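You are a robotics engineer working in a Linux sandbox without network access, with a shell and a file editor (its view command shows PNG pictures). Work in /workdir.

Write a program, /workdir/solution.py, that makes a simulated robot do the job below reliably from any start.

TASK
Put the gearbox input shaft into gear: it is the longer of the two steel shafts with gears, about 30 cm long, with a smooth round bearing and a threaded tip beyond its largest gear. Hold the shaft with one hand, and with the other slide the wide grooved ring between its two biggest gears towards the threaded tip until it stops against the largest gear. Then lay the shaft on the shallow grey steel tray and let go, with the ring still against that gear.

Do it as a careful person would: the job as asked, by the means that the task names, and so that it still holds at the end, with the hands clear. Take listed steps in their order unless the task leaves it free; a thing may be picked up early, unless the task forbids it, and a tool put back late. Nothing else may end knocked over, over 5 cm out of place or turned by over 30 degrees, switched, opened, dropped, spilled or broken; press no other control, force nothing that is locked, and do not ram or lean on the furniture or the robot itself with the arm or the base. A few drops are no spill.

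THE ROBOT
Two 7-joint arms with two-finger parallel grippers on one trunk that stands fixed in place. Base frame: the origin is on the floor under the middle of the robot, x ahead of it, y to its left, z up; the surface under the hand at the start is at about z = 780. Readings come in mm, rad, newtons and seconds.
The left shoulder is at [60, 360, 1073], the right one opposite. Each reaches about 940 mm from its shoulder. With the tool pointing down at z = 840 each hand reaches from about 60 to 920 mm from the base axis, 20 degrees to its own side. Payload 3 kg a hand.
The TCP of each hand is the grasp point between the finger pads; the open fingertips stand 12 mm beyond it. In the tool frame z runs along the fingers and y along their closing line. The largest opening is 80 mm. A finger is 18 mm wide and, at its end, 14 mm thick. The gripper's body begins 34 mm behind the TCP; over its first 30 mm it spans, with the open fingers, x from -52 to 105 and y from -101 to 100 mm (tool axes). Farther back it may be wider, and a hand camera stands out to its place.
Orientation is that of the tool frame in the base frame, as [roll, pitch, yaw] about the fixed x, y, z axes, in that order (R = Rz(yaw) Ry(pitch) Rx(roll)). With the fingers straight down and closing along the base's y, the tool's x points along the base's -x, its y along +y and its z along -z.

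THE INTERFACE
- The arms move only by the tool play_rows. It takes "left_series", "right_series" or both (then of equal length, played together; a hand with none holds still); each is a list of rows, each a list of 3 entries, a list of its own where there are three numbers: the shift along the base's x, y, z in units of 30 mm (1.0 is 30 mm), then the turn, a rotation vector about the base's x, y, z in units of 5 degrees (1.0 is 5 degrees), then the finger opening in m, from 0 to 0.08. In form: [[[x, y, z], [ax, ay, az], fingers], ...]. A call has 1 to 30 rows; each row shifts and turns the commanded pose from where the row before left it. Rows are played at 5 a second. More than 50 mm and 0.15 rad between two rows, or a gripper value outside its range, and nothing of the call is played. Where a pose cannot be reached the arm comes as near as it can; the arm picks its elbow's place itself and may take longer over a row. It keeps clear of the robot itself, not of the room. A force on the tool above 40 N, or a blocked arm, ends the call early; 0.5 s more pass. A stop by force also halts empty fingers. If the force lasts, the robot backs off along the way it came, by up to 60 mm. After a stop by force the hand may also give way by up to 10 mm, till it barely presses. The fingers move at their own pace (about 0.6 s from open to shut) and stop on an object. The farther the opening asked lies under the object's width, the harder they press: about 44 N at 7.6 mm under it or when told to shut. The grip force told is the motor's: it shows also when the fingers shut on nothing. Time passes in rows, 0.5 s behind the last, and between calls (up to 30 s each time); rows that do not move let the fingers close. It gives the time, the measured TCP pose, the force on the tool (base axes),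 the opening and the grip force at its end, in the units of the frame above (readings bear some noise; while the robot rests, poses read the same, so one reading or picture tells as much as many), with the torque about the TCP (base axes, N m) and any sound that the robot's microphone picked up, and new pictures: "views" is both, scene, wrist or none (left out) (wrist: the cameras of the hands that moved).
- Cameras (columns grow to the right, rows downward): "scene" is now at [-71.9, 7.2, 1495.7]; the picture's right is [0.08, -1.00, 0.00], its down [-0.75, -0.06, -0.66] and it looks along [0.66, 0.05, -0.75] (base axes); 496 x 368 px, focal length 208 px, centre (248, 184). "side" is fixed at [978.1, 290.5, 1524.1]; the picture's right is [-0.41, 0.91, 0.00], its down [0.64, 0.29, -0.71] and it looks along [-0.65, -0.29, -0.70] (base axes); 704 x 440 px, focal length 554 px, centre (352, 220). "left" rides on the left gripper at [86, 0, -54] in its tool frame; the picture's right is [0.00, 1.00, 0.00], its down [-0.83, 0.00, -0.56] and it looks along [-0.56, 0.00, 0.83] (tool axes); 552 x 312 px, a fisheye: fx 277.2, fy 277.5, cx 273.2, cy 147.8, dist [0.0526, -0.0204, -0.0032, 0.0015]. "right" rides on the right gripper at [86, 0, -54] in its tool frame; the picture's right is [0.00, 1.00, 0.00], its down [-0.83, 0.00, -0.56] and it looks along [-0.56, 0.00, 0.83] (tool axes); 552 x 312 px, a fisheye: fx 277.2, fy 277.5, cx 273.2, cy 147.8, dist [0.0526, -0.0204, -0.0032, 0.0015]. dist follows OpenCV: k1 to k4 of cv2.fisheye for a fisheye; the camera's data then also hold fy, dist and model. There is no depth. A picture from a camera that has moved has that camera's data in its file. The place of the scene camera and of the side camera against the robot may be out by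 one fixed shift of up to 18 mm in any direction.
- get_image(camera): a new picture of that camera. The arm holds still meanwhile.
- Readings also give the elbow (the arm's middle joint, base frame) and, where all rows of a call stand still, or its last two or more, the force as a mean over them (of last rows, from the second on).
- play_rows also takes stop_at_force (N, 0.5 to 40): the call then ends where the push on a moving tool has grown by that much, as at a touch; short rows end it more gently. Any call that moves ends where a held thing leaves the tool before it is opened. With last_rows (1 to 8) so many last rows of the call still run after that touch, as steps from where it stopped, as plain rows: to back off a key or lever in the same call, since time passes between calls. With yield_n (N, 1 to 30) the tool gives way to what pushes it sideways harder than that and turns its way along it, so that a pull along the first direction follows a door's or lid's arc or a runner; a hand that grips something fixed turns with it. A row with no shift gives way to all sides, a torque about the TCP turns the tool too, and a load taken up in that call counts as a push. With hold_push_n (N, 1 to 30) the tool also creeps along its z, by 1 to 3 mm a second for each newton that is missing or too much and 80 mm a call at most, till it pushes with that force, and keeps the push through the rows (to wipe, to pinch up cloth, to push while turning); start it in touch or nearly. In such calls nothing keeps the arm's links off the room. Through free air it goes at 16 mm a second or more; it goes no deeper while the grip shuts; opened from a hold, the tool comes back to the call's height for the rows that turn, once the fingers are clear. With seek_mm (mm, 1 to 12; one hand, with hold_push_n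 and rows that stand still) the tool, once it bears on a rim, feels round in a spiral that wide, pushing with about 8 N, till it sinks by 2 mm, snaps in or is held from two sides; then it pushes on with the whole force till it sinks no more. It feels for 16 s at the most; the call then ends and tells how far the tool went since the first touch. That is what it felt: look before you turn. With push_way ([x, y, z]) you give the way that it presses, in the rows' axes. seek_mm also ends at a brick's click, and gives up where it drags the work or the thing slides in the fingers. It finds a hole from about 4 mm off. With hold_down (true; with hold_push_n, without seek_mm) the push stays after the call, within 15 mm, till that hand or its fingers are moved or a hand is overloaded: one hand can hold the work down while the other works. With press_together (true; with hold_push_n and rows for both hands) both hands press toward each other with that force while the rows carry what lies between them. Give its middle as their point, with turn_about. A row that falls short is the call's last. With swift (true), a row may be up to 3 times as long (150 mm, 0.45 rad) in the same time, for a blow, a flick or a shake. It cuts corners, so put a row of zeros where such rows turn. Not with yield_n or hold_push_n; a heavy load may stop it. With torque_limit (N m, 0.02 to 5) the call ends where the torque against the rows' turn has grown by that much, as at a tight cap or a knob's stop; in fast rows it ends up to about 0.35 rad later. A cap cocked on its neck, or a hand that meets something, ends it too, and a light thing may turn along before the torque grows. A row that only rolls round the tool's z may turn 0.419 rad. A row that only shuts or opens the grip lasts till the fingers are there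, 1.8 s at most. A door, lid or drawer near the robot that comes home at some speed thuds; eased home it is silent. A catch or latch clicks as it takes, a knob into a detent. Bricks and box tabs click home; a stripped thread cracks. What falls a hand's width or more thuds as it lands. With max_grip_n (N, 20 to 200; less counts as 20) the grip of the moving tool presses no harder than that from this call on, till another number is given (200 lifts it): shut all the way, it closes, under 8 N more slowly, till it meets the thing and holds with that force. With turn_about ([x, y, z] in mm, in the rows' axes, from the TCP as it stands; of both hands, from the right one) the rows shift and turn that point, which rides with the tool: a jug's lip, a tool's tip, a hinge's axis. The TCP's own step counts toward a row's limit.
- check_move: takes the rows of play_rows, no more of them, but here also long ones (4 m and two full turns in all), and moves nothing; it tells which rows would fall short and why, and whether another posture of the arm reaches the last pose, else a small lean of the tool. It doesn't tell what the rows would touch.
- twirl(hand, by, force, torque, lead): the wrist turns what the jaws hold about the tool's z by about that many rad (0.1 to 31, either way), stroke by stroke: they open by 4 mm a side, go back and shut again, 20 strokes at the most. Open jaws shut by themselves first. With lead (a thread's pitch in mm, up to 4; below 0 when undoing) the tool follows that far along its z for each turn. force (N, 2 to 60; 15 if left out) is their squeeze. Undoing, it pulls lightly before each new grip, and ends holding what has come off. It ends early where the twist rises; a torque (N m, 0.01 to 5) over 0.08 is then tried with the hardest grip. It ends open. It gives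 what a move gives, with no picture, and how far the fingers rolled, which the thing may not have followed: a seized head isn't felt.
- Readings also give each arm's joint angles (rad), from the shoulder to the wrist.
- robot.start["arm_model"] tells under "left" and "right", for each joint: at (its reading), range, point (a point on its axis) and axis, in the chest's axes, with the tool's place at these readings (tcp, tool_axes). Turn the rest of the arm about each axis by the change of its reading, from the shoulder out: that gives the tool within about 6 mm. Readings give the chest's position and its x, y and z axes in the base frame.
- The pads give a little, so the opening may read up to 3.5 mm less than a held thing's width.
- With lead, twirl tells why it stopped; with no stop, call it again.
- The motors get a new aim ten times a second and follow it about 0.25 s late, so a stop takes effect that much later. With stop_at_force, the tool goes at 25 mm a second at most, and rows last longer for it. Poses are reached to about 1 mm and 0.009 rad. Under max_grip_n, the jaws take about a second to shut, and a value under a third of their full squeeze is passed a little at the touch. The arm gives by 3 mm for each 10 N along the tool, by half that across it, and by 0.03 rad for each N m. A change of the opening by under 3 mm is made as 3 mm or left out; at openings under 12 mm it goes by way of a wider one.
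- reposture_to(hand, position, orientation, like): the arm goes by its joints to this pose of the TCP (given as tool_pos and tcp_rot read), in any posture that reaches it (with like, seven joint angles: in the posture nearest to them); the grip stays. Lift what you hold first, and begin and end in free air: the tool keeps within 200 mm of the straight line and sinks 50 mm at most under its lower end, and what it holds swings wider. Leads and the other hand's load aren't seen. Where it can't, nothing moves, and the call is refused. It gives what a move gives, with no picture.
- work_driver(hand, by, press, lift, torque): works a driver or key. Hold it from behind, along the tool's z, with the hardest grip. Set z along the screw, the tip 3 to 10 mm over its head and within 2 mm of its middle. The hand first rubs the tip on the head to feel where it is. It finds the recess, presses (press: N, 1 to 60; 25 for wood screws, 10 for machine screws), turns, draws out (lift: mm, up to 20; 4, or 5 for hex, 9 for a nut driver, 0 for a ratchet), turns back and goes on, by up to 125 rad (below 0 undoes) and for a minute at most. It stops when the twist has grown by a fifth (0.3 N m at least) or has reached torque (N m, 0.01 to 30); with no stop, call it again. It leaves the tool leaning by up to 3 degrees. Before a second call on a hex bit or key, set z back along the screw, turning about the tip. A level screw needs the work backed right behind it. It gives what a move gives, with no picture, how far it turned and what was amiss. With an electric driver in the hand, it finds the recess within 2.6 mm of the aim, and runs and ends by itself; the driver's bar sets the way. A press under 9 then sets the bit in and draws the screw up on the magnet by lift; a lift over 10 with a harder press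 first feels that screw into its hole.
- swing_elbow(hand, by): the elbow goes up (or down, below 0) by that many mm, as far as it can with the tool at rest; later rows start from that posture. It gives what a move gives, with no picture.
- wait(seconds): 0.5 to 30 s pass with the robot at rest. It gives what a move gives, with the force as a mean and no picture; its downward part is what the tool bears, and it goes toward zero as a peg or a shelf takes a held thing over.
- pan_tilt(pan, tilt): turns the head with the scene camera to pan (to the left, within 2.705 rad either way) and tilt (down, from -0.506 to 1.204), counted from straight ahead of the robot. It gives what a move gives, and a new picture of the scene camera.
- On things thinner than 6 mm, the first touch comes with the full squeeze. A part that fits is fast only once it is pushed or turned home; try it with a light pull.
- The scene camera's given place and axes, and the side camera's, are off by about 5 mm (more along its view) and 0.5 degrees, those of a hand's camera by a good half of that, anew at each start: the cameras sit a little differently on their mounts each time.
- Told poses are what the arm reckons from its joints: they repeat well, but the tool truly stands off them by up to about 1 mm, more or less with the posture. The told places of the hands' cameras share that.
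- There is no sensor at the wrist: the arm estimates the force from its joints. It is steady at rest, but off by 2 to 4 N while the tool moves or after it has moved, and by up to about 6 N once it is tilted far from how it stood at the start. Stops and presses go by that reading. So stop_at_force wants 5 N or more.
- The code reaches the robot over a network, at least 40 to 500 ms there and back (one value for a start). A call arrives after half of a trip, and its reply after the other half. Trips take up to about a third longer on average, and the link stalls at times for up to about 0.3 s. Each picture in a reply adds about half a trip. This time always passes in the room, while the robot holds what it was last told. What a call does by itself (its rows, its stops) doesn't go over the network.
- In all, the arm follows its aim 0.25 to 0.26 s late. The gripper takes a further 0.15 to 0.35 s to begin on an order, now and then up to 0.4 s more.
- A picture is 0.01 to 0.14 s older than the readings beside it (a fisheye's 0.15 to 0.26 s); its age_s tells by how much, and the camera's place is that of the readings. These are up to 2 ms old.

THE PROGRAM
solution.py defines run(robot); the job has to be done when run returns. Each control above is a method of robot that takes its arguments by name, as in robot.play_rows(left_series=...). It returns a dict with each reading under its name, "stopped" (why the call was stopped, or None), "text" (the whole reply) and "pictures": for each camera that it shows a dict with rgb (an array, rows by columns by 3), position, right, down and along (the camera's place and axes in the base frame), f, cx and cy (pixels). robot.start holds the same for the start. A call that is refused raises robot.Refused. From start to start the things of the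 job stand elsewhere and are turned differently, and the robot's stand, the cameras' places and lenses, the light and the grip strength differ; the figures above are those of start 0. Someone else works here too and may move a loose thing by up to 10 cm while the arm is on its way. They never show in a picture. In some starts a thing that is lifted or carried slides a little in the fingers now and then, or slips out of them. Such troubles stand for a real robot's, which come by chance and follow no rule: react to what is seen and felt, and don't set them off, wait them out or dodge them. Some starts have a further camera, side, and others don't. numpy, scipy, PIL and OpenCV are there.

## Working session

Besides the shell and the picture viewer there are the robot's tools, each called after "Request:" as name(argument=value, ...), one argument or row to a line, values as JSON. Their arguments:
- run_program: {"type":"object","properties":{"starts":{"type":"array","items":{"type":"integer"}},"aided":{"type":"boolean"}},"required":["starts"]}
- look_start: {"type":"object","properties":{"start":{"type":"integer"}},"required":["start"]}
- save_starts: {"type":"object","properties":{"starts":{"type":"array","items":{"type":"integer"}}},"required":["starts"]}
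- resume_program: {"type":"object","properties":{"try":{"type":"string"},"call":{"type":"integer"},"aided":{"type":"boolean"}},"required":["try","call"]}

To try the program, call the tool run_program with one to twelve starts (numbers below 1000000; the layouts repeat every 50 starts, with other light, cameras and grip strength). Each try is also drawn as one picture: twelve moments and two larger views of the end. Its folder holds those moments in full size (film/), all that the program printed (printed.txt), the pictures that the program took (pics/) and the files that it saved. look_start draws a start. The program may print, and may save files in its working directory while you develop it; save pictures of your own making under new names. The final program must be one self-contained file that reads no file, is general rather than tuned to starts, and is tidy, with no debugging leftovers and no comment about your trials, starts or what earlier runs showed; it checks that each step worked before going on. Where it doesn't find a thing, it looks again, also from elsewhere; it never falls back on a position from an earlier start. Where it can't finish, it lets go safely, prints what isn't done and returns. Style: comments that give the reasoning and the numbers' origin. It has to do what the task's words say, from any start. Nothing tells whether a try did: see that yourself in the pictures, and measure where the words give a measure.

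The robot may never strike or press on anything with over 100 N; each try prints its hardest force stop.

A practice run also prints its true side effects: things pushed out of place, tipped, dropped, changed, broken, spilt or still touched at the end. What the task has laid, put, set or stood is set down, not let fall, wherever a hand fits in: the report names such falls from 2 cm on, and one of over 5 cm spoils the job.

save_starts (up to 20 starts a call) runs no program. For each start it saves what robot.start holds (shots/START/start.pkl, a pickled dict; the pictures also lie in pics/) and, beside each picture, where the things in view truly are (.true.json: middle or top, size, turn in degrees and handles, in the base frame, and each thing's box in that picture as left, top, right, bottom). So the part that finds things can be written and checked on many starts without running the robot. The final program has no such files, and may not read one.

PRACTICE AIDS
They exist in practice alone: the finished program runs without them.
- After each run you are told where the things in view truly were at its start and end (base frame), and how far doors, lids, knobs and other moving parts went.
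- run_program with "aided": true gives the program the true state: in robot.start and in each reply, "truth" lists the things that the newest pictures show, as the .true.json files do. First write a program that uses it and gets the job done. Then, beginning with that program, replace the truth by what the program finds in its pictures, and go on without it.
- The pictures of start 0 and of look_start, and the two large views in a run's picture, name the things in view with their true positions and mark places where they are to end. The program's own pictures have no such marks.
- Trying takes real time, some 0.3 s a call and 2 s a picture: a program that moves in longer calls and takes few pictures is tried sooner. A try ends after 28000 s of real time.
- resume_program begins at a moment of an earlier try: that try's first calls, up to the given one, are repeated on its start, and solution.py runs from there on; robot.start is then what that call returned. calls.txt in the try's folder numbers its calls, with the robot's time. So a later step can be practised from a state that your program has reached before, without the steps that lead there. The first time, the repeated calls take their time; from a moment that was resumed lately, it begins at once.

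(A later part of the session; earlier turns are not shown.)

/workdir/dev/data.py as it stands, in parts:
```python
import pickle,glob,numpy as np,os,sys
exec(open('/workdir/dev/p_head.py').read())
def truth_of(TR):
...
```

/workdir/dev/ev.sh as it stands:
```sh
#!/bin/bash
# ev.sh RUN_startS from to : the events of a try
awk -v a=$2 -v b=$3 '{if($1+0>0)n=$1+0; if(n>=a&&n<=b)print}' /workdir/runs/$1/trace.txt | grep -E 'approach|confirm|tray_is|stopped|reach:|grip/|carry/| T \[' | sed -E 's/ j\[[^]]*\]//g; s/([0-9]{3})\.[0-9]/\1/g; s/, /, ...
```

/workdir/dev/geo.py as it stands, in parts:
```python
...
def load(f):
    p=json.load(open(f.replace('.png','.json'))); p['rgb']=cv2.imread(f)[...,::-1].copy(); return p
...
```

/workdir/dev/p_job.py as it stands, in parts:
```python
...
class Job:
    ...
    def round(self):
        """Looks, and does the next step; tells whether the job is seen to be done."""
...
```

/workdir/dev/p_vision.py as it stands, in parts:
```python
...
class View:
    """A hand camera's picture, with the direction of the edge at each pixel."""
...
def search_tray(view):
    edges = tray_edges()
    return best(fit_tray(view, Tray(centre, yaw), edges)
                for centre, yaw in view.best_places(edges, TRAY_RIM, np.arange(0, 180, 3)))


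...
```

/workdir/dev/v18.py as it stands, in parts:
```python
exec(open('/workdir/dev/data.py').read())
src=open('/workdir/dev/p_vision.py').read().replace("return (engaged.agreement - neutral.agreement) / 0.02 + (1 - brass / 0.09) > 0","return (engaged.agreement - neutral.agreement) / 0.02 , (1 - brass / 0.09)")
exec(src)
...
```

Request:
run_program(
  starts=[91,95,97],
  aided=true,
)

```text
start 91: the program ran to its end; ended at 194 s after 93 calls; force stops 0; side effects: none; picture: runs/036_start91/film.png
truly, at the start (base frame, mm): input shaft middle [540.0, -203.0, 815.0], turned -90.0 degrees; synchro sleeve middle [496.0, -202.0, 820.0], slid to 0.0 (shut -5.0, open 5.0); steel parts tray middle [607.0, 110.0, 794.0], turned 176.0 degrees; fourth gear middle [474.0, -202.0, 823.0], turned to 0.5 degrees (shut 0.0, open 360.0); ball bearing middle [454.0, -202.0, 826.0], turned -90.0 degrees; spacer collar middle [442.0, -201.0, 827.0], turned -90.0 degrees; third gear middle [516.0, -203.0, 818.0], turned to 0.2 degrees (shut 0.0, open 360.0); flange bolt middle [903.0, 84.0, 786.0], turned 5.0 degrees; flange bolt middle [941.0, 117.0, 786.0], turned -30.0 degrees; flange bolt middle [937.0, 60.0, 786.0], turned 70.0 degrees; flange bolt middle [968.0, 94.0, 786.0], turned 20.0 degrees; soft-faced mallet middle [857.0, -99.0, 795.0], turned -131.0 degrees
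truly, at the end (base frame, mm): input shaft middle [570.0, 117.0, 822.0], turned 86.0 degrees; synchro sleeve middle [619.0, 113.0, 823.0], slid to 5.0 (shut -5.0, open 5.0); steel parts tray middle [607.0, 110.0, 794.0], turned 175.0 degrees; wire brush middle [735.0, 490.0, 800.0], turned -86.0 degrees; third gear middle [594.0, 115.0, 822.0], turned to -2.4 degrees (shut 0.0, open 360.0)
truly, parts that move: synchro sleeve slides from -5 (shut) to 5 (open) mm: 0 at the start, 0 to 5 on the way, 5 at the end; fourth gear turns from 0 (shut) to 360 (open) degrees: 0.5 at the start, 0.3 to 3.2 on the way, 2.2 at the end; third gear turns from 0 (shut) to 360 (open) degrees: 0.2 at the start, -2.4 to 0.4 on the way, -2.4 at the end
Done: the shaft lies on the tray with the ring against the largest gear.

start 95: the program ran to its end; ended at 212 s after 93 calls; force stops 0; side effects: none; picture: runs/036_start95/film.png
truly, at the start (base frame, mm): input shaft middle [490.0, -203.0, 815.0], turned -90.0 degrees; synchro sleeve middle [446.0, -203.0, 820.0], slid to 0.0 (shut -5.0, open 5.0); steel parts tray middle [552.0, 201.0, 794.0], turned 38.0 degrees; third gear middle [466.0, -203.0, 818.0], turned to 0.2 degrees (shut 0.0, open 360.0); spacer collar middle [392.0, -201.0, 827.0], turned -90.0 degrees; ball bearing middle [404.0, -202.0, 826.0], turned -90.0 degrees; fourth gear middle [424.0, -202.0, 823.0], turned to 0.5 degrees (shut 0.0, open 360.0); dark oily rag middle [895.0, -325.0, 791.0], its own corners [[877.0, -307.0, 780.0], [857.0, -366.0, 799.0], [860.0, -370.0, 789.0], [970.0, -300.0, 782.0]], 45% lying open
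truly, at the end (base frame, mm): input shaft middle [519.0, 179.0, 822.0], turned 128.0 degrees; synchro sleeve middle [557.0, 209.0, 823.0], slid to 5.0 (shut -5.0, open 5.0); steel parts tray middle [552.0, 201.0, 794.0], turned 38.0 degrees; spacer collar middle [597.0, 239.0, 823.0], turned 128.0 degrees; ball bearing middle [587.0, 232.0, 823.0], turned 128.0 degrees; fourth gear middle [571.0, 220.0, 823.0], turned to 2.1 degrees (shut 0.0, open 360.0); third gear middle [538.0, 194.0, 822.0], turned to -1.9 degrees (shut 0.0, open 360.0); wire brush middle [685.0, 490.0, 800.0], turned -86.0 degrees
truly, parts that move: synchro sleeve slides from -5 (shut) to 5 (open) mm: 0 at the start, 0 to 5 on the way, 5 at the end; third gear turns from 0 (shut) to 360 (open) degrees: 0.2 at the start, -2 to 0.3 on the way, -1.9 at the end; fourth gear turns from 0 (shut) to 360 (open) degrees: 0.5 at the start, 0.5 to 3.1 on the way, 2.1 at the end
Done: the shaft lies on the tray with the ring against the largest gear.

start 97: the program ran to its end; ended at 272 s after 129 calls; force stops 0; side effects: none; picture: runs/036_start97/film.png
truly, at the start (base frame, mm): input shaft middle [540.0, -153.0, 815.0], turned -90.0 degrees; synchro sleeve middle [496.0, -153.0, 820.0], slid to 0.0 (shut -5.0, open 5.0); steel parts tray middle [700.0, 202.0, 794.0], turned -27.0 degrees; third gear middle [516.0, -153.0, 818.0], turned to 0.2 degrees (shut 0.0, open 360.0); fourth gear middle [474.0, -152.0, 823.0], turned to 0.5 degrees (shut 0.0, open 360.0); ball bearing middle [454.0, -152.0, 826.0], turned -90.0 degrees; spacer collar middle [442.0, -151.0, 827.0], turned -90.0 degrees; flange bolt middle [903.0, 134.0, 786.0], turned 5.0 degrees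; dark oily rag middle [945.0, -275.0, 791.0], its own corners [[927.0, -257.0, 780.0], [907.0, -316.0, 799.0], [910.0, -320.0, 789.0], [1020.0, -250.0, 782.0]], 45% lying open
truly, at the end (base frame, mm): input shaft middle [692.0, 184.0, 828.0], turned 153.0 degrees; synchro sleeve middle [713.0, 229.0, 825.0], slid to 5.0 (shut -5.0, open 5.0); steel parts tray middle [706.0, 216.0, 794.0], turned -25.0 degrees; wire brush middle [735.0, 540.0, 800.0], turned -86.0 degrees; spacer collar middle [734.0, 273.0, 822.0], turned 153.0 degrees; ball bearing middle [729.0, 262.0, 823.0], turned 153.0 degrees; fourth gear middle [720.0, 244.0, 824.0], turned to 1.8 degrees (shut 0.0, open 360.0); third gear middle [702.0, 206.0, 827.0], turned to -3.9 degrees (shut 0.0, open 360.0)
truly, parts that move: synchro sleeve slides from -5 (shut) to 5 (open) mm: 0 at the start, 0 to 5 on the way, 5 at the end; third gear turns from 0 (shut) to 360 (open) degrees: 0.2 at the start, -3.9 to 0.5 on the way, -3.9 at the end; fourth gear turns from 0 (shut) to 360 (open) degrees: 0.5 at the start, 0.3 to 3.2 on the way, 1.8 at the end
Starting over: the shaft slipped from the right hand.
Done: the shaft lies on the tray with the ring against the largest gear.
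```

```bash
cd /workdir; cp dev/keep/solution_final.py solution.py; md5sum solution.py; for s in 91 95 97; do echo == $s; dev/ev.sh 036_start$s 66 170 175 | grep -vE 'approach|confirm|plan_carry'; done
```

```text
30c1e9e506eb63c476ee0dd433de8e84  solution.py
== 91
67 hover/view T [489,-204,820] [-0.99,0.02,0.12] 5.0 [607,110] 176
73 grip/set_fingers t140 l[413,-200,828] F[0.2,-2.1,1.8] w26.4/31.3 r[664,-206,796] F[-0.4,-0.2,2.5] w18.2/30.3
75 carry t147 l[476,-104,868] F[-0.5,-1.2,-11.4] w26.4/31.0 r[661,-276,847] F[-0.2,3.2,-6.3] w18.2/30.8
76 carry t153 l[628,25.3,867] F[-2.2,2.1,-11.1] w26.4/30.9 r[512,-199,847] F[1.6,-0.2,-5.0] w18.2/31.4
77 carry t160 l[695,104,867] F[0.2,0.9,-11.8] w26.4/30.8 r[443,124,847] F[-1.5,-0.2,-5.4] w18.2/31.1
78 view T [620,111,861] [0.99,-0.08,0.07] 5.0 [607,110] 176
   # tray_is_under True
79 carry t164 l[695,104,824] F[-2.9,2.3,-8.3] w26.4/30.8 r[442,125,823] F[-0.7,-0.4,-4.1] w18.2/30.8
90 find/look_at/view T [619,113,823] [1.0,-0.08,0.01] 5.0 [607,110] 175
== 95
66 hover/view T [439,-206,820] [-0.99,0.02,0.12] 5.0 [552,201] 38.0
72 grip/set_fingers t155 l[363,-204,827] F[1.6,-1.6,-0.3] w26.5/20.4 r[614,-209,797] F[-0.2,-0.2,0.1] w18.0/20.3
74 carry t162 l[426,-100,869] F[1.4,-3.9,-12.3] w26.3/20.2 r[612,-273,847] F[-0.7,2.4,-7.1] w18.1/20.0
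75 carry t169 l[572,105,868] F[1.2,-0.9,-10.1] w26.3/20.5 r[477,-129,847] F[0.6,0.5,-7.6] w18.1/19.6
76 carry t174 l[619,255,868] F[3.2,-0.6,-11.3] w26.3/19.9 r[419,100,847] F[-0.7,-1.2,-9.0] w18.1/20.6
77 view T [559,209,859] [0.79,0.61,0.06] 5.0 [552,201] 38.0
   # tray_is_under True
78 carry t177 l[620,254,832] F[3.4,-0.8,-8.3] w26.2/20.0 r[418,100,827] F[-2.7,-0.7,-6.7] w18.1/19.9 STOP 13 (left hand): the force on the tool changed by as much as was asked
90 find/look_at/view T [557,209,823] [0.79,0.61,0.01] 5.0 [552,201] 38.0
== 97
66 hover/view T [490,-157,820] [-0.99,0.03,0.12] 5.0 [700,202] -27.0
73 grip/set_fingers t147 l[413,-156,826] F[-0.2,3.4,0.6] w26.4/30.9 r[665,-163,797] F[1.8,2.7,2.7] w18.0/30.9
75 carry t154 l[477,-54.0,870] F[-1.6,0.3,-12.4] w26.4/31.7 r[662,-226,847] F[1.3,0.8,-8.8] w18.0/31.3
76 carry t161 l[652,143,869] F[-0.7,2.0,-8.7] w26.2/31.7 r[600,-103,846] F[1.3,-1.3,-6.8] w18.0/30.6
77 carry t163 l[687,199,869] F[0.0,-0.6,-13.1] w26.2/30.6 r[608,-38.5,847] F[0.1,3.3,0.5] w0.0/23.3 STOP 6 (right hand): the held thing left the tool
88 find/look_at/view T [664,125,839] [0.3,0.92,0.25] 5.0 [706,216] -26.0
90 find/look_at/view T [663,125,839] [0.3,0.92,0.25] 5.0 [706,216] -26.0
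92 find/look_at/view T [663,124,839] [0.3,0.92,0.25] 5.0 [706,216] -26.0
98 hover/view T [662,122,838] [0.29,0.92,0.25] 5.0 [706,216] -26.0
104 grip/set_fingers t220 l[683,191,851] F[-2.7,-1.9,-0.1] w26.4/30.8 r[607,-42.5,797] F[0.7,1.2,1.9] w20.2/31.1
106 carry t226 l[743,297,868] F[-2.4,-3.0,-11.1] w26.4/31.0 r[635,71.4,846] F[1.9,3.2,-8.0] w20.2/30.7
107 view T [710,228,864] [0.43,0.9,0.11] 5.0 [706,216] -26.0
   # tray_is_under True
108 carry t230 l[744,298,830] F[0.3,1.5,-11.4] w26.4/31.1 r[633,72.1,831] F[-0.8,0.3,-3.7] w20.2/30.9 STOP 13 (right hand): the force on the tool changed by as much as was ask
126 find/look_at/view T [713,229,825] [0.43,0.9,-0.06] 5.0 [706,216] -25.0
```

```bash
cd /workdir; cat > dev/t.py <<'EOF'
exec(open('/workdir/dev/p_head.py').read()); exec(open('/workdir/dev/p_vision.py').read())
import glob,json
F=sorted(glob.glob('/workdir/runs/035_start95/pics/*_left.png'))
print([f.split('/')[-1][:3] for f in F]); print(json.load(open(F[-1][:-3]+'json')).keys())
sel=F[-13:-1]
ims=[cv2.resize(cv2.imread(f),None,fx=.62,fy=.62,interpolation=cv2.INTER_AREA) for f in sel]
for i,f in zip(ims,sel): cv2.putText(i,f.split('/')[-1][:3],(5,15),0,0.5,(0,255,255),1)
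cv2.imwrite('/workdir/dev/look.png',np.vstack([np.hstack(ims[k:k+3]) for k in (0,3,6,9)]))
for f in sel:
    p=json.load(open(f[:-3]+'json')); p['rgb']=cv2.imread(f)[...,::-1]
    try:
        t,a=search_tray(View(p)); print(f.split('/')[-1][:3],t.centre[:2].round(),round(t.yaw),round(a,2))
    except Exception as e: print(repr(e)); break
EOF
python dev/t.py
```

```text
['000', '005', '024', '068', '076', '078', '085', '113', '120', '131', '148', '151', '158', '160', '166', '179', '193', '195']
dict_keys(['position', 'right', 'down', 'along', 'f', 'cx', 'cy', 'fy', 'dist', 'model', 'age_s'])
078 [551. 202.] 38 0.67
085 [ 847. -136.] 179 0.21
113 [550. 202.] 38 0.66
120 [553. 204.] 38 0.25
131 [519. 302.] 37 0.34
148 [509. 289.] 37 0.41
151 [507. 286.] 37 0.63
158 [509. 289.] 37 0.71
160 [510. 289.] 37 0.67
166 [467. -68.] 60 0.22
179 [512. 289.] 37 0.36
193 [509. 289.] 37 0.58
```

View /workdir/dev/look.png

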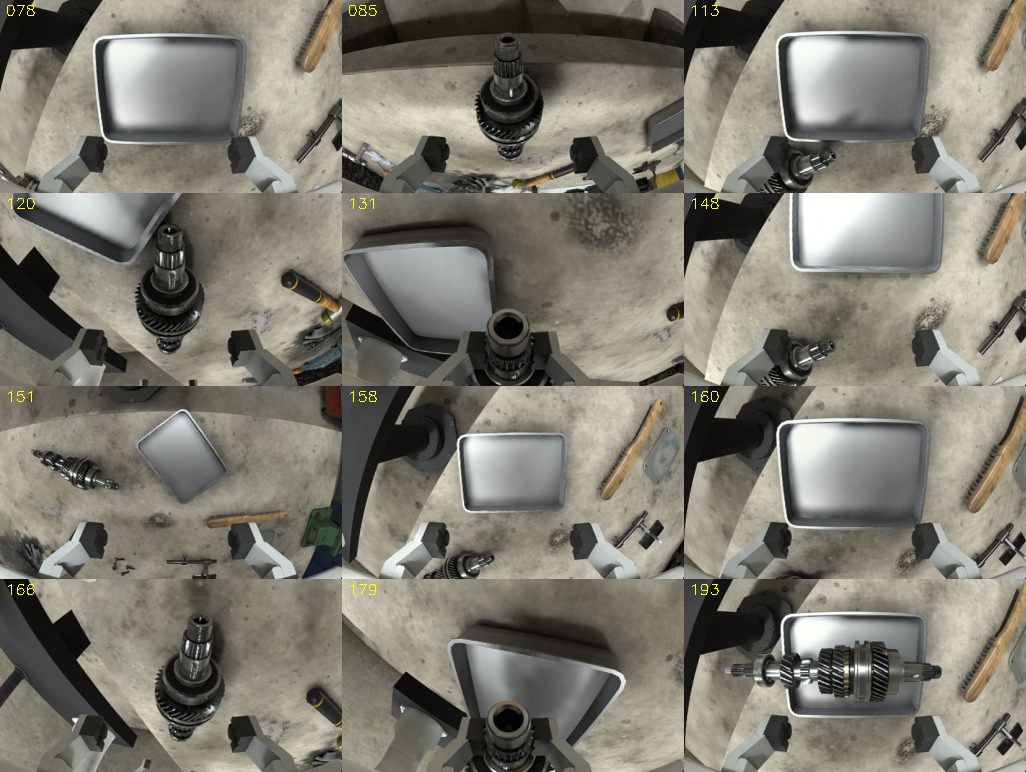

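```bash
cd /workdir; md5sum solution.py dev/keep/solution_final.py; grep -cE 'Spy|TRUTH|FAULT|pickle' solution.py
```

```text
30c1e9e506eb63c476ee0dd433de8e84  solution.py
30c1e9e506eb63c476ee0dd433de8e84  dev/keep/solution_final.py
0
```

Request:
run_program(
  starts=[200,201,203,207,210,214,217,222,226,233],
)

```text
start 200: the program ran to its end; ended at 265 s after 129 calls; force stops 1, the hardest at 40 N; side effects: none; picture: runs/037_start200/film.png
truly, at the start (base frame, mm): input shaft middle [490.0, -153.0, 815.0], turned -90.0 degrees; synchro sleeve middle [446.0, -153.0, 820.0], slid to 0.0 (shut -5.0, open 5.0); steel parts tray middle [521.0, 307.0, 794.0], turned -79.0 degrees; third gear middle [466.0, -153.0, 818.0], turned to 0.2 degrees (shut 0.0, open 360.0); fourth gear middle [424.0, -152.0, 823.0], turned to 0.5 degrees (shut 0.0, open 360.0); ball bearing middle [404.0, -152.0, 826.0], turned -90.0 degrees; spacer collar middle [392.0, -151.0, 827.0], turned -90.0 degrees; flange bolt middle [853.0, 134.0, 786.0], turned 5.0 degrees; flange bolt middle [891.0, 167.0, 786.0], turned -30.0 degrees; flange bolt middle [887.0, 109.0, 786.0], turned 70.0 degrees; flange bolt middle [919.0, 144.0, 786.0], turned 20.0 degrees; long shift fork middle [871.0, 376.0, 807.0], turned -4.0 degrees; wire brush middle [685.0, 540.0, 800.0], turned -86.0 degrees; soft-faced mallet middle [807.0, -49.0, 795.0], turned -131.0 degrees; dark oily rag middle [895.0, -275.0, 791.0], its own corners [[877.0, -257.0, 780.0], [857.0, -316.0, 799.0], [860.0, -320.0, 789.0], [970.0, -250.0, 782.0]], 45% lying open
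truly, at the end (base frame, mm): input shaft middle [524.0, 271.0, 822.0], turned -170.0 degrees; synchro sleeve middle [515.0, 319.0, 823.0], slid to 5.0 (shut -5.0, open 5.0); steel parts tray middle [521.0, 307.0, 794.0], turned -79.0 degrees; spacer collar middle [506.0, 368.0, 823.0], turned -170.0 degrees; ball bearing middle [508.0, 356.0, 823.0], turned -170.0 degrees; fourth gear middle [512.0, 336.0, 823.0], turned to 2.4 degrees (shut 0.0, open 360.0); third gear middle [519.0, 295.0, 822.0], turned to 0.8 degrees (shut 0.0, open 360.0); wire brush middle [685.0, 540.0, 800.0], turned -86.0 degrees
truly, parts that move: synchro sleeve slides from -5 (shut) to 5 (open) mm: 0 at the start, 0 to 5 on the way, 5 at the end; third gear turns from 0 (shut) to 360 (open) degrees: 0.2 at the start, -0.1 to 0.8 on the way, 0.8 at the end; fourth gear turns from 0 (shut) to 360 (open) degrees: 0.5 at the start, 0.4 to 2.5 on the way, 2.4 at the end
Starting over: the shaft slipped from the left hand.
Done: the shaft lies on the tray with the ring against the largest gear.

start 201: the program ran to its end; ended at 193 s after 93 calls; force stops 0; side effects: none; picture: runs/037_start201/film.png
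truly, at the start (base frame, mm): input shaft middle [590.0, -153.0, 815.0], turned -90.0 degrees; synchro sleeve middle [546.0, -153.0, 820.0], slid to 0.0 (shut -5.0, open 5.0); steel parts tray middle [631.0, 258.0, 794.0], turned 93.0 degrees; fourth gear middle [524.0, -152.0, 823.0], turned to 0.5 degrees (shut 0.0, open 360.0); third gear middle [566.0, -153.0, 818.0], turned to 0.2 degrees (shut 0.0, open 360.0); ball bearing middle [504.0, -152.0, 826.0], turned -90.0 degrees; spacer collar middle [492.0, -151.0, 827.0], turned -90.0 degrees
truly, at the end (base frame, mm): input shaft middle [632.0, 219.0, 822.0], turned -177.0 degrees; synchro sleeve middle [629.0, 268.0, 823.0], slid to 5.0 (shut -5.0, open 5.0); steel parts tray middle [631.0, 258.0, 794.0], turned 93.0 degrees; spacer collar middle [626.0, 317.0, 823.0], turned -177.0 degrees; ball bearing middle [627.0, 305.0, 823.0], turned -177.0 degrees; fourth gear middle [628.0, 285.0, 823.0], turned to 2.1 degrees (shut 0.0, open 360.0); third gear middle [630.0, 243.0, 822.0], turned to -0.1 degrees (shut 0.0, open 360.0)
truly, parts that move: synchro sleeve slides from -5 (shut) to 5 (open) mm: 0 at the start, 0 to 5 on the way, 5 at the end; fourth gear turns from 0 (shut) to 360 (open) degrees: 0.5 at the start, 0.3 to 2.6 on the way, 2.1 at the end; third gear turns from 0 (shut) to 360 (open) degrees: 0.2 at the start, -0.5 to 0.5 on the way, -0.1 at the end
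Done: the shaft lies on the tray with the ring against the largest gear.

start 203: the program ran to its end; ended at 207 s after 93 calls; force stops 0; side effects: none; picture: runs/037_start203/film.png
truly, at the start (base frame, mm): input shaft middle [490.0, -153.0, 815.0], turned -90.0 degrees; synchro sleeve middle [446.0, -153.0, 820.0], slid to 0.0 (shut -5.0, open 5.0); steel parts tray middle [575.0, 233.0, 794.0], turned -112.0 degrees; third gear middle [466.0, -153.0, 818.0], turned to 0.2 degrees (shut 0.0, open 360.0); fourth gear middle [424.0, -152.0, 823.0], turned to 0.5 degrees (shut 0.0, open 360.0); ball bearing middle [404.0, -152.0, 826.0], turned -90.0 degrees; spacer collar middle [392.0, -151.0, 827.0], turned -90.0 degrees; flange bolt middle [853.0, 134.0, 786.0], turned 5.0 degrees; flange bolt middle [891.0, 167.0, 786.0], turned -30.0 degrees; flange bolt middle [887.0, 109.0, 786.0], turned 70.0 degrees; soft-faced mallet middle [807.0, -49.0, 795.0], turned -131.0 degrees; flange bolt middle [919.0, 144.0, 786.0], turned 20.0 degrees; long shift fork middle [871.0, 376.0, 807.0], turned -4.0 degrees
truly, at the end (base frame, mm): input shaft middle [568.0, 199.0, 822.0], turned 159.0 degrees; synchro sleeve middle [586.0, 244.0, 823.0], slid to 5.0 (shut -5.0, open 5.0); steel parts tray middle [575.0, 233.0, 794.0], turned -112.0 degrees; spacer collar middle [604.0, 290.0, 823.0], turned 159.0 degrees; ball bearing middle [599.0, 279.0, 823.0], turned 159.0 degrees; fourth gear middle [592.0, 260.0, 823.0], turned to 2.1 degrees (shut 0.0, open 360.0); third gear middle [577.0, 221.0, 822.0], turned to -2.6 degrees (shut 0.0, open 360.0); wire brush middle [685.0, 540.0, 800.0], turned -86.0 degrees
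truly, parts that move: synchro sleeve slides from -5 (shut) to 5 (open) mm: 0 at the start, 0 to 5 on the way, 5 at the end; third gear turns from 0 (shut) to 360 (open) degrees: 0.2 at the start, -2.6 to 0.2 on the way, -2.6 at the end; fourth gear turns from 0 (shut) to 360 (open) degrees: 0.5 at the start, 0.2 to 3.1 on the way, 2.1 at the end
Done: the shaft lies on the tray with the ring against the largest gear.

start 207: the program ran to its end; ended at 183 s after 93 calls; force stops 0; side effects: none; picture: runs/037_start207/film.png
truly, at the start (base frame, mm): input shaft middle [490.0, -103.0, 815.0], turned -90.0 degrees; synchro sleeve middle [446.0, -103.0, 820.0], slid to 0.0 (shut -5.0, open 5.0); steel parts tray middle [567.0, 262.0, 794.0], turned -99.0 degrees; third gear middle [466.0, -103.0, 818.0], turned to 0.2 degrees (shut 0.0, open 360.0); fourth gear middle [424.0, -102.0, 823.0], turned to 0.5 degrees (shut 0.0, open 360.0); ball bearing middle [404.0, -102.0, 826.0], turned -90.0 degrees; spacer collar middle [392.0, -101.0, 827.0], turned -90.0 degrees; flange bolt middle [853.0, 184.0, 786.0], turned 5.0 degrees; soft-faced mallet middle [807.0, 1.0, 795.0], turned -131.0 degrees; flange bolt middle [887.0, 159.0, 786.0], turned 70.0 degrees; flange bolt middle [891.0, 217.0, 786.0], turned -30.0 degrees
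truly, at the end (base frame, mm): input shaft middle [561.0, 223.0, 822.0], turned 171.0 degrees; synchro sleeve middle [569.0, 271.0, 823.0], slid to 5.0 (shut -5.0, open 5.0); steel parts tray middle [567.0, 262.0, 794.0], turned -99.0 degrees; spacer collar middle [576.0, 320.0, 823.0], turned 171.0 degrees; ball bearing middle [574.0, 308.0, 823.0], turned 171.0 degrees; fourth gear middle [571.0, 288.0, 823.0], turned to 2.4 degrees (shut 0.0, open 360.0); third gear middle [565.0, 247.0, 822.0], turned to 1.0 degrees (shut 0.0, open 360.0); wire brush middle [685.0, 590.0, 800.0], turned -86.0 degrees
truly, parts that move: synchro sleeve slides from -5 (shut) to 5 (open) mm: 0 at the start, 0 to 5 on the way, 5 at the end; third gear turns from 0 (shut) to 360 (open) degrees: 0.2 at the start, -0.2 to 1 on the way, 1 at the end; fourth gear turns from 0 (shut) to 360 (open) degrees: 0.5 at the start, 0.3 to 2.9 on the way, 2.4 at the end
Done: the shaft lies on the tray with the ring against the largest gear.

start 210: the program ran to its end; ended at 218 s after 95 calls; force stops 0; side effects: none; picture: runs/037_start210/film.png
truly, at the start (base frame, mm): input shaft middle [540.0, -103.0, 815.0], turned -90.0 degrees; synchro sleeve middle [496.0, -103.0, 820.0], slid to 0.0 (shut -5.0, open 5.0); steel parts tray middle [571.0, 287.0, 794.0], turned 27.0 degrees; third gear middle [516.0, -103.0, 818.0], turned to 0.2 degrees (shut 0.0, open 360.0); fourth gear middle [474.0, -102.0, 823.0], turned to 0.5 degrees (shut 0.0, open 360.0); ball bearing middle [454.0, -102.0, 826.0], turned -90.0 degrees; spacer collar middle [442.0, -101.0, 827.0], turned -90.0 degrees; dark oily rag middle [945.0, -225.0, 791.0], its own corners [[927.0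, -207.0, 780.0], [907.0, -266.0, 799.0], [910.0, -270.0, 789.0], [1020.0, -200.0, 782.0]], 45% lying open
truly, at the end (base frame, mm): input shaft middle [536.0, 270.0, 822.0], turned 118.0 degrees; synchro sleeve middle [580.0, 293.0, 823.0], slid to 5.0 (shut -5.0, open 5.0); steel parts tray middle [571.0, 287.0, 794.0], turned 27.0 degrees; third gear middle [558.0, 281.0, 822.0], turned to -0.5 degrees (shut 0.0, open 360.0); fourth gear middle [595.0, 301.0, 823.0], turned to 2.3 degrees (shut 0.0, open 360.0); ball bearing middle [613.0, 310.0, 823.0], turned 118.0 degrees; spacer collar middle [624.0, 315.0, 823.0], turned 118.0 degrees; wire brush middle [735.0, 590.0, 800.0], turned -86.0 degrees
truly, parts that move: synchro sleeve slides from -5 (shut) to 5 (open) mm: 0 at the start, 0 to 5 on the way, 5 at the end; third gear turns from 0 (shut) to 360 (open) degrees: 0.2 at the start, -0.6 to 0.2 on the way, -0.5 at the end; fourth gear turns from 0 (shut) to 360 (open) degrees: 0.5 at the start, 0.4 to 3.1 on the way, 2.3 at the end
Done: the shaft lies on the tray with the ring against the largest gear.

start 214: the program ran to its end; ended at 205 s after 99 calls; force stops 0; side effects: none; picture: runs/037_start214/film.png
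truly, at the start (base frame, mm): input shaft middle [540.0, -153.0, 815.0], turned -90.0 degrees; synchro sleeve middle [496.0, -153.0, 820.0], slid to 0.0 (shut -5.0, open 5.0); steel parts tray middle [667.0, 263.0, 794.0], turned -17.0 degrees; third gear middle [516.0, -153.0, 818.0], turned to 0.2 degrees (shut 0.0, open 360.0); fourth gear middle [474.0, -152.0, 823.0], turned to 0.5 degrees (shut 0.0, open 360.0); ball bearing middle [454.0, -152.0, 826.0], turned -90.0 degrees; spacer collar middle [442.0, -151.0, 827.0], turned -90.0 degrees; flange bolt middle [903.0, 134.0, 786.0], turned 5.0 degrees
truly, at the end (base frame, mm): input shaft middle [663.0, 234.0, 828.0], turned 162.0 degrees; synchro sleeve middle [677.0, 281.0, 825.0], slid to 5.0 (shut -5.0, open 5.0); steel parts tray middle [667.0, 263.0, 794.0], turned -17.0 degrees; spacer collar middle [691.0, 328.0, 822.0], turned 162.0 degrees; ball bearing middle [688.0, 317.0, 822.0], turned 162.0 degrees; fourth gear middle [682.0, 297.0, 824.0], turned to 1.9 degrees (shut 0.0, open 360.0); third gear middle [670.0, 257.0, 826.0], turned to -2.3 degrees (shut 0.0, open 360.0); wire brush middle [735.0, 540.0, 800.0], turned -86.0 degrees
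truly, parts that move: synchro sleeve slides from -5 (shut) to 5 (open) mm: 0 at the start, 0 to 5 on the way, 5 at the end; third gear turns from 0 (shut) to 360 (open) degrees: 0.2 at the start, -2.3 to 0.7 on the way, -2.3 at the end; fourth gear turns from 0 (shut) to 360 (open) degrees: 0.5 at the start, 0.4 to 2.6 on the way, 1.9 at the end
Done: the shaft lies on the tray with the ring against the largest gear.

start 217: the program ran to its end; ended at 208 s after 93 calls; force stops 0; side effects: none; picture: runs/037_start217/film.png
truly, at the start (base frame, mm): input shaft middle [490.0, -153.0, 815.0], turned -90.0 degrees; synchro sleeve middle [446.0, -152.0, 820.0], slid to 0.0 (shut -5.0, open 5.0); steel parts tray middle [521.0, 249.0, 794.0], turned -133.0 degrees; third gear middle [466.0, -153.0, 818.0], turned to 0.2 degrees (shut 0.0, open 360.0); fourth gear middle [424.0, -152.0, 823.0], turned to 0.5 degrees (shut 0.0, open 360.0); ball bearing middle [404.0, -152.0, 826.0], turned -90.0 degrees; spacer collar middle [392.0, -151.0, 827.0], turned -90.0 degrees
truly, at the end (base frame, mm): input shaft middle [496.0, 226.0, 822.0], turned 138.0 degrees; synchro sleeve middle [529.0, 263.0, 823.0], slid to 5.0 (shut -5.0, open 5.0); steel parts tray middle [521.0, 249.0, 794.0], turned -133.0 degrees; spacer collar middle [562.0, 300.0, 823.0], turned 138.0 degrees; ball bearing middle [554.0, 291.0, 823.0], turned 138.0 degrees; fourth gear middle [540.0, 276.0, 823.0], turned to 1.9 degrees (shut 0.0, open 360.0); third gear middle [512.0, 244.0, 822.0], turned to -0.3 degrees (shut 0.0, open 360.0); wire brush middle [685.0, 540.0, 800.0], turned -86.0 degrees
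truly, parts that move: synchro sleeve slides from -5 (shut) to 5 (open) mm: 0 at the start, 0 to 5 on the way, 5 at the end; third gear turns from 0 (shut) to 360 (open) degrees: 0.2 at the start, -0.9 to 0.2 on the way, -0.3 at the end; fourth gear turns from 0 (shut) to 360 (open) degrees: 0.5 at the start, 0 to 3.1 on the way, 1.9 at the end
Done: the shaft lies on the tray with the ring against the largest gear.

start 222: the program ran to its end; ended at 212 s after 95 calls; force stops 0; side effects: none; picture: runs/037_start222/film.png
truly, at the start (base frame, mm): input shaft middle [540.0, -203.0, 815.0], turned -90.0 degrees; synchro sleeve middle [496.0, -203.0, 820.0], slid to 0.0 (shut -5.0, open 5.0); steel parts tray middle [654.0, 195.0, 794.0], turned -78.0 degrees; fourth gear middle [474.0, -202.0, 823.0], turned to 0.5 degrees (shut 0.0, open 360.0); ball bearing middle [454.0, -202.0, 826.0], turned -90.0 degrees; spacer collar middle [442.0, -201.0, 827.0], turned -90.0 degrees; third gear middle [516.0, -203.0, 818.0], turned to 0.2 degrees (shut 0.0, open 360.0); flange bolt middle [903.0, 84.0, 786.0], turned 5.0 degrees
truly, at the end (base frame, mm): input shaft middle [665.0, 158.0, 822.0], turned -168.0 degrees; synchro sleeve middle [655.0, 206.0, 823.0], slid to 5.0 (shut -5.0, open 5.0); steel parts tray middle [654.0, 195.0, 794.0], turned -78.0 degrees; spacer collar middle [645.0, 254.0, 823.0], turned -168.0 degrees; ball bearing middle [647.0, 242.0, 823.0], turned -168.0 degrees; fourth gear middle [651.0, 223.0, 823.0], turned to 1.9 degrees (shut 0.0, open 360.0); wire brush middle [735.0, 490.0, 800.0], turned -86.0 degrees; third gear middle [660.0, 182.0, 822.0], turned to -1.7 degrees (shut 0.0, open 360.0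)
truly, parts that move: synchro sleeve slides from -5 (shut) to 5 (open) mm: 0 at the start, 0 to 5 on the way, 5 at the end; fourth gear turns from 0 (shut) to 360 (open) degrees: 0.5 at the start, 0.4 to 2.7 on the way, 1.9 at the end; third gear turns from 0 (shut) to 360 (open) degrees: 0.2 at the start, -1.7 to 0.3 on the way, -1.7 at the end
Done: the shaft lies on the tray with the ring against the largest gear.

start 226: the program ran to its end; ended at 199 s after 95 calls; force stops 0; side effects: none; picture: runs/037_start226/film.png
truly, at the start (base frame, mm): input shaft middle [540.0, -153.0, 815.0], turned -90.0 degrees; synchro sleeve middle [496.0, -153.0, 820.0], slid to 0.0 (shut -5.0, open 5.0); steel parts tray middle [576.0, 236.0, 794.0], turned -116.0 degrees; fourth gear middle [474.0, -152.0, 823.0], turned to 0.5 degrees (shut 0.0, open 360.0); ball bearing middle [454.0, -152.0, 826.0], turned -90.0 degrees; spacer collar middle [442.0, -151.0, 827.0], turned -90.0 degrees; third gear middle [516.0, -153.0, 818.0], turned to 0.2 degrees (shut 0.0, open 360.0)
truly, at the end (base frame, mm): input shaft middle [556.0, 200.0, 822.0], turned 154.0 degrees; synchro sleeve middle [577.0, 244.0, 823.0], slid to 5.0 (shut -5.0, open 5.0); steel parts tray middle [576.0, 236.0, 794.0], turned -116.0 degrees; spacer collar middle [599.0, 289.0, 823.0], turned 154.0 degrees; ball bearing middle [594.0, 278.0, 823.0], turned 154.0 degrees; fourth gear middle [585.0, 260.0, 823.0], turned to 1.9 degrees (shut 0.0, open 360.0); third gear middle [566.0, 222.0, 822.0], turned to -1.1 degrees (shut 0.0, open 360.0); wire brush middle [735.0, 540.0, 800.0], turned -86.0 degrees
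truly, parts that move: synchro sleeve slides from -5 (shut) to 5 (open) mm: 0 at the start, 0 to 5 on the way, 5 at the end; fourth gear turns from 0 (shut) to 360 (open) degrees: 0.5 at the start, 0.4 to 2.9 on the way, 1.9 at the end; third gear turns from 0 (shut) to 360 (open) degrees: 0.2 at the start, -1.1 to 0.2 on the way, -1.1 at the end
Done: the shaft lies on the tray with the ring against the largest gear.

start 233: the program ran to its end; ended at 205 s after 95 calls; force stops 0; side effects: none; picture: runs/037_start233/film.png
truly, at the start (base frame, mm): input shaft middle [590.0, -153.0, 815.0], turned -90.0 degrees; synchro sleeve middle [546.0, -153.0, 820.0], slid to 0.0 (shut -5.0, open 5.0); steel parts tray middle [630.0, 233.0, 794.0], turned 108.0 degrees; third gear middle [566.0, -153.0, 818.0], turned to 0.2 degrees (shut 0.0, open 360.0); fourth gear middle [524.0, -152.0, 823.0], turned to 0.5 degrees (shut 0.0, open 360.0); ball bearing middle [504.0, -152.0, 826.0], turned -90.0 degrees; spacer collar middle [492.0, -151.0, 827.0], turned -90.0 degrees
truly, at the end (base frame, mm): input shaft middle [637.0, 196.0, 822.0], turned -174.0 degrees; synchro sleeve middle [632.0, 245.0, 823.0], slid to 5.0 (shut -5.0, open 5.0); steel parts tray middle [630.0, 233.0, 794.0], turned 108.0 degrees; spacer collar middle [626.0, 294.0, 823.0], turned -174.0 degrees; ball bearing middle [628.0, 282.0, 823.0], turned -174.0 degrees; fourth gear middle [630.0, 262.0, 823.0], turned to 2.2 degrees (shut 0.0, open 360.0); third gear middle [635.0, 221.0, 822.0], turned to -1.7 degrees (shut 0.0, open 360.0)
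truly, parts that move: synchro sleeve slides from -5 (shut) to 5 (open) mm: 0 at the start, 0 to 5 on the way, 5 at the end; third gear turns from 0 (shut) to 360 (open) degrees: 0.2 at the start, -1.7 to 0.2 on the way, -1.7 at the end; fourth gear turns from 0 (shut) to 360 (open) degrees: 0.5 at the start, 0.1 to 2.5 on the way, 2.2 at the end
Done: the shaft lies on the tray with the ring against the largest gear.
```

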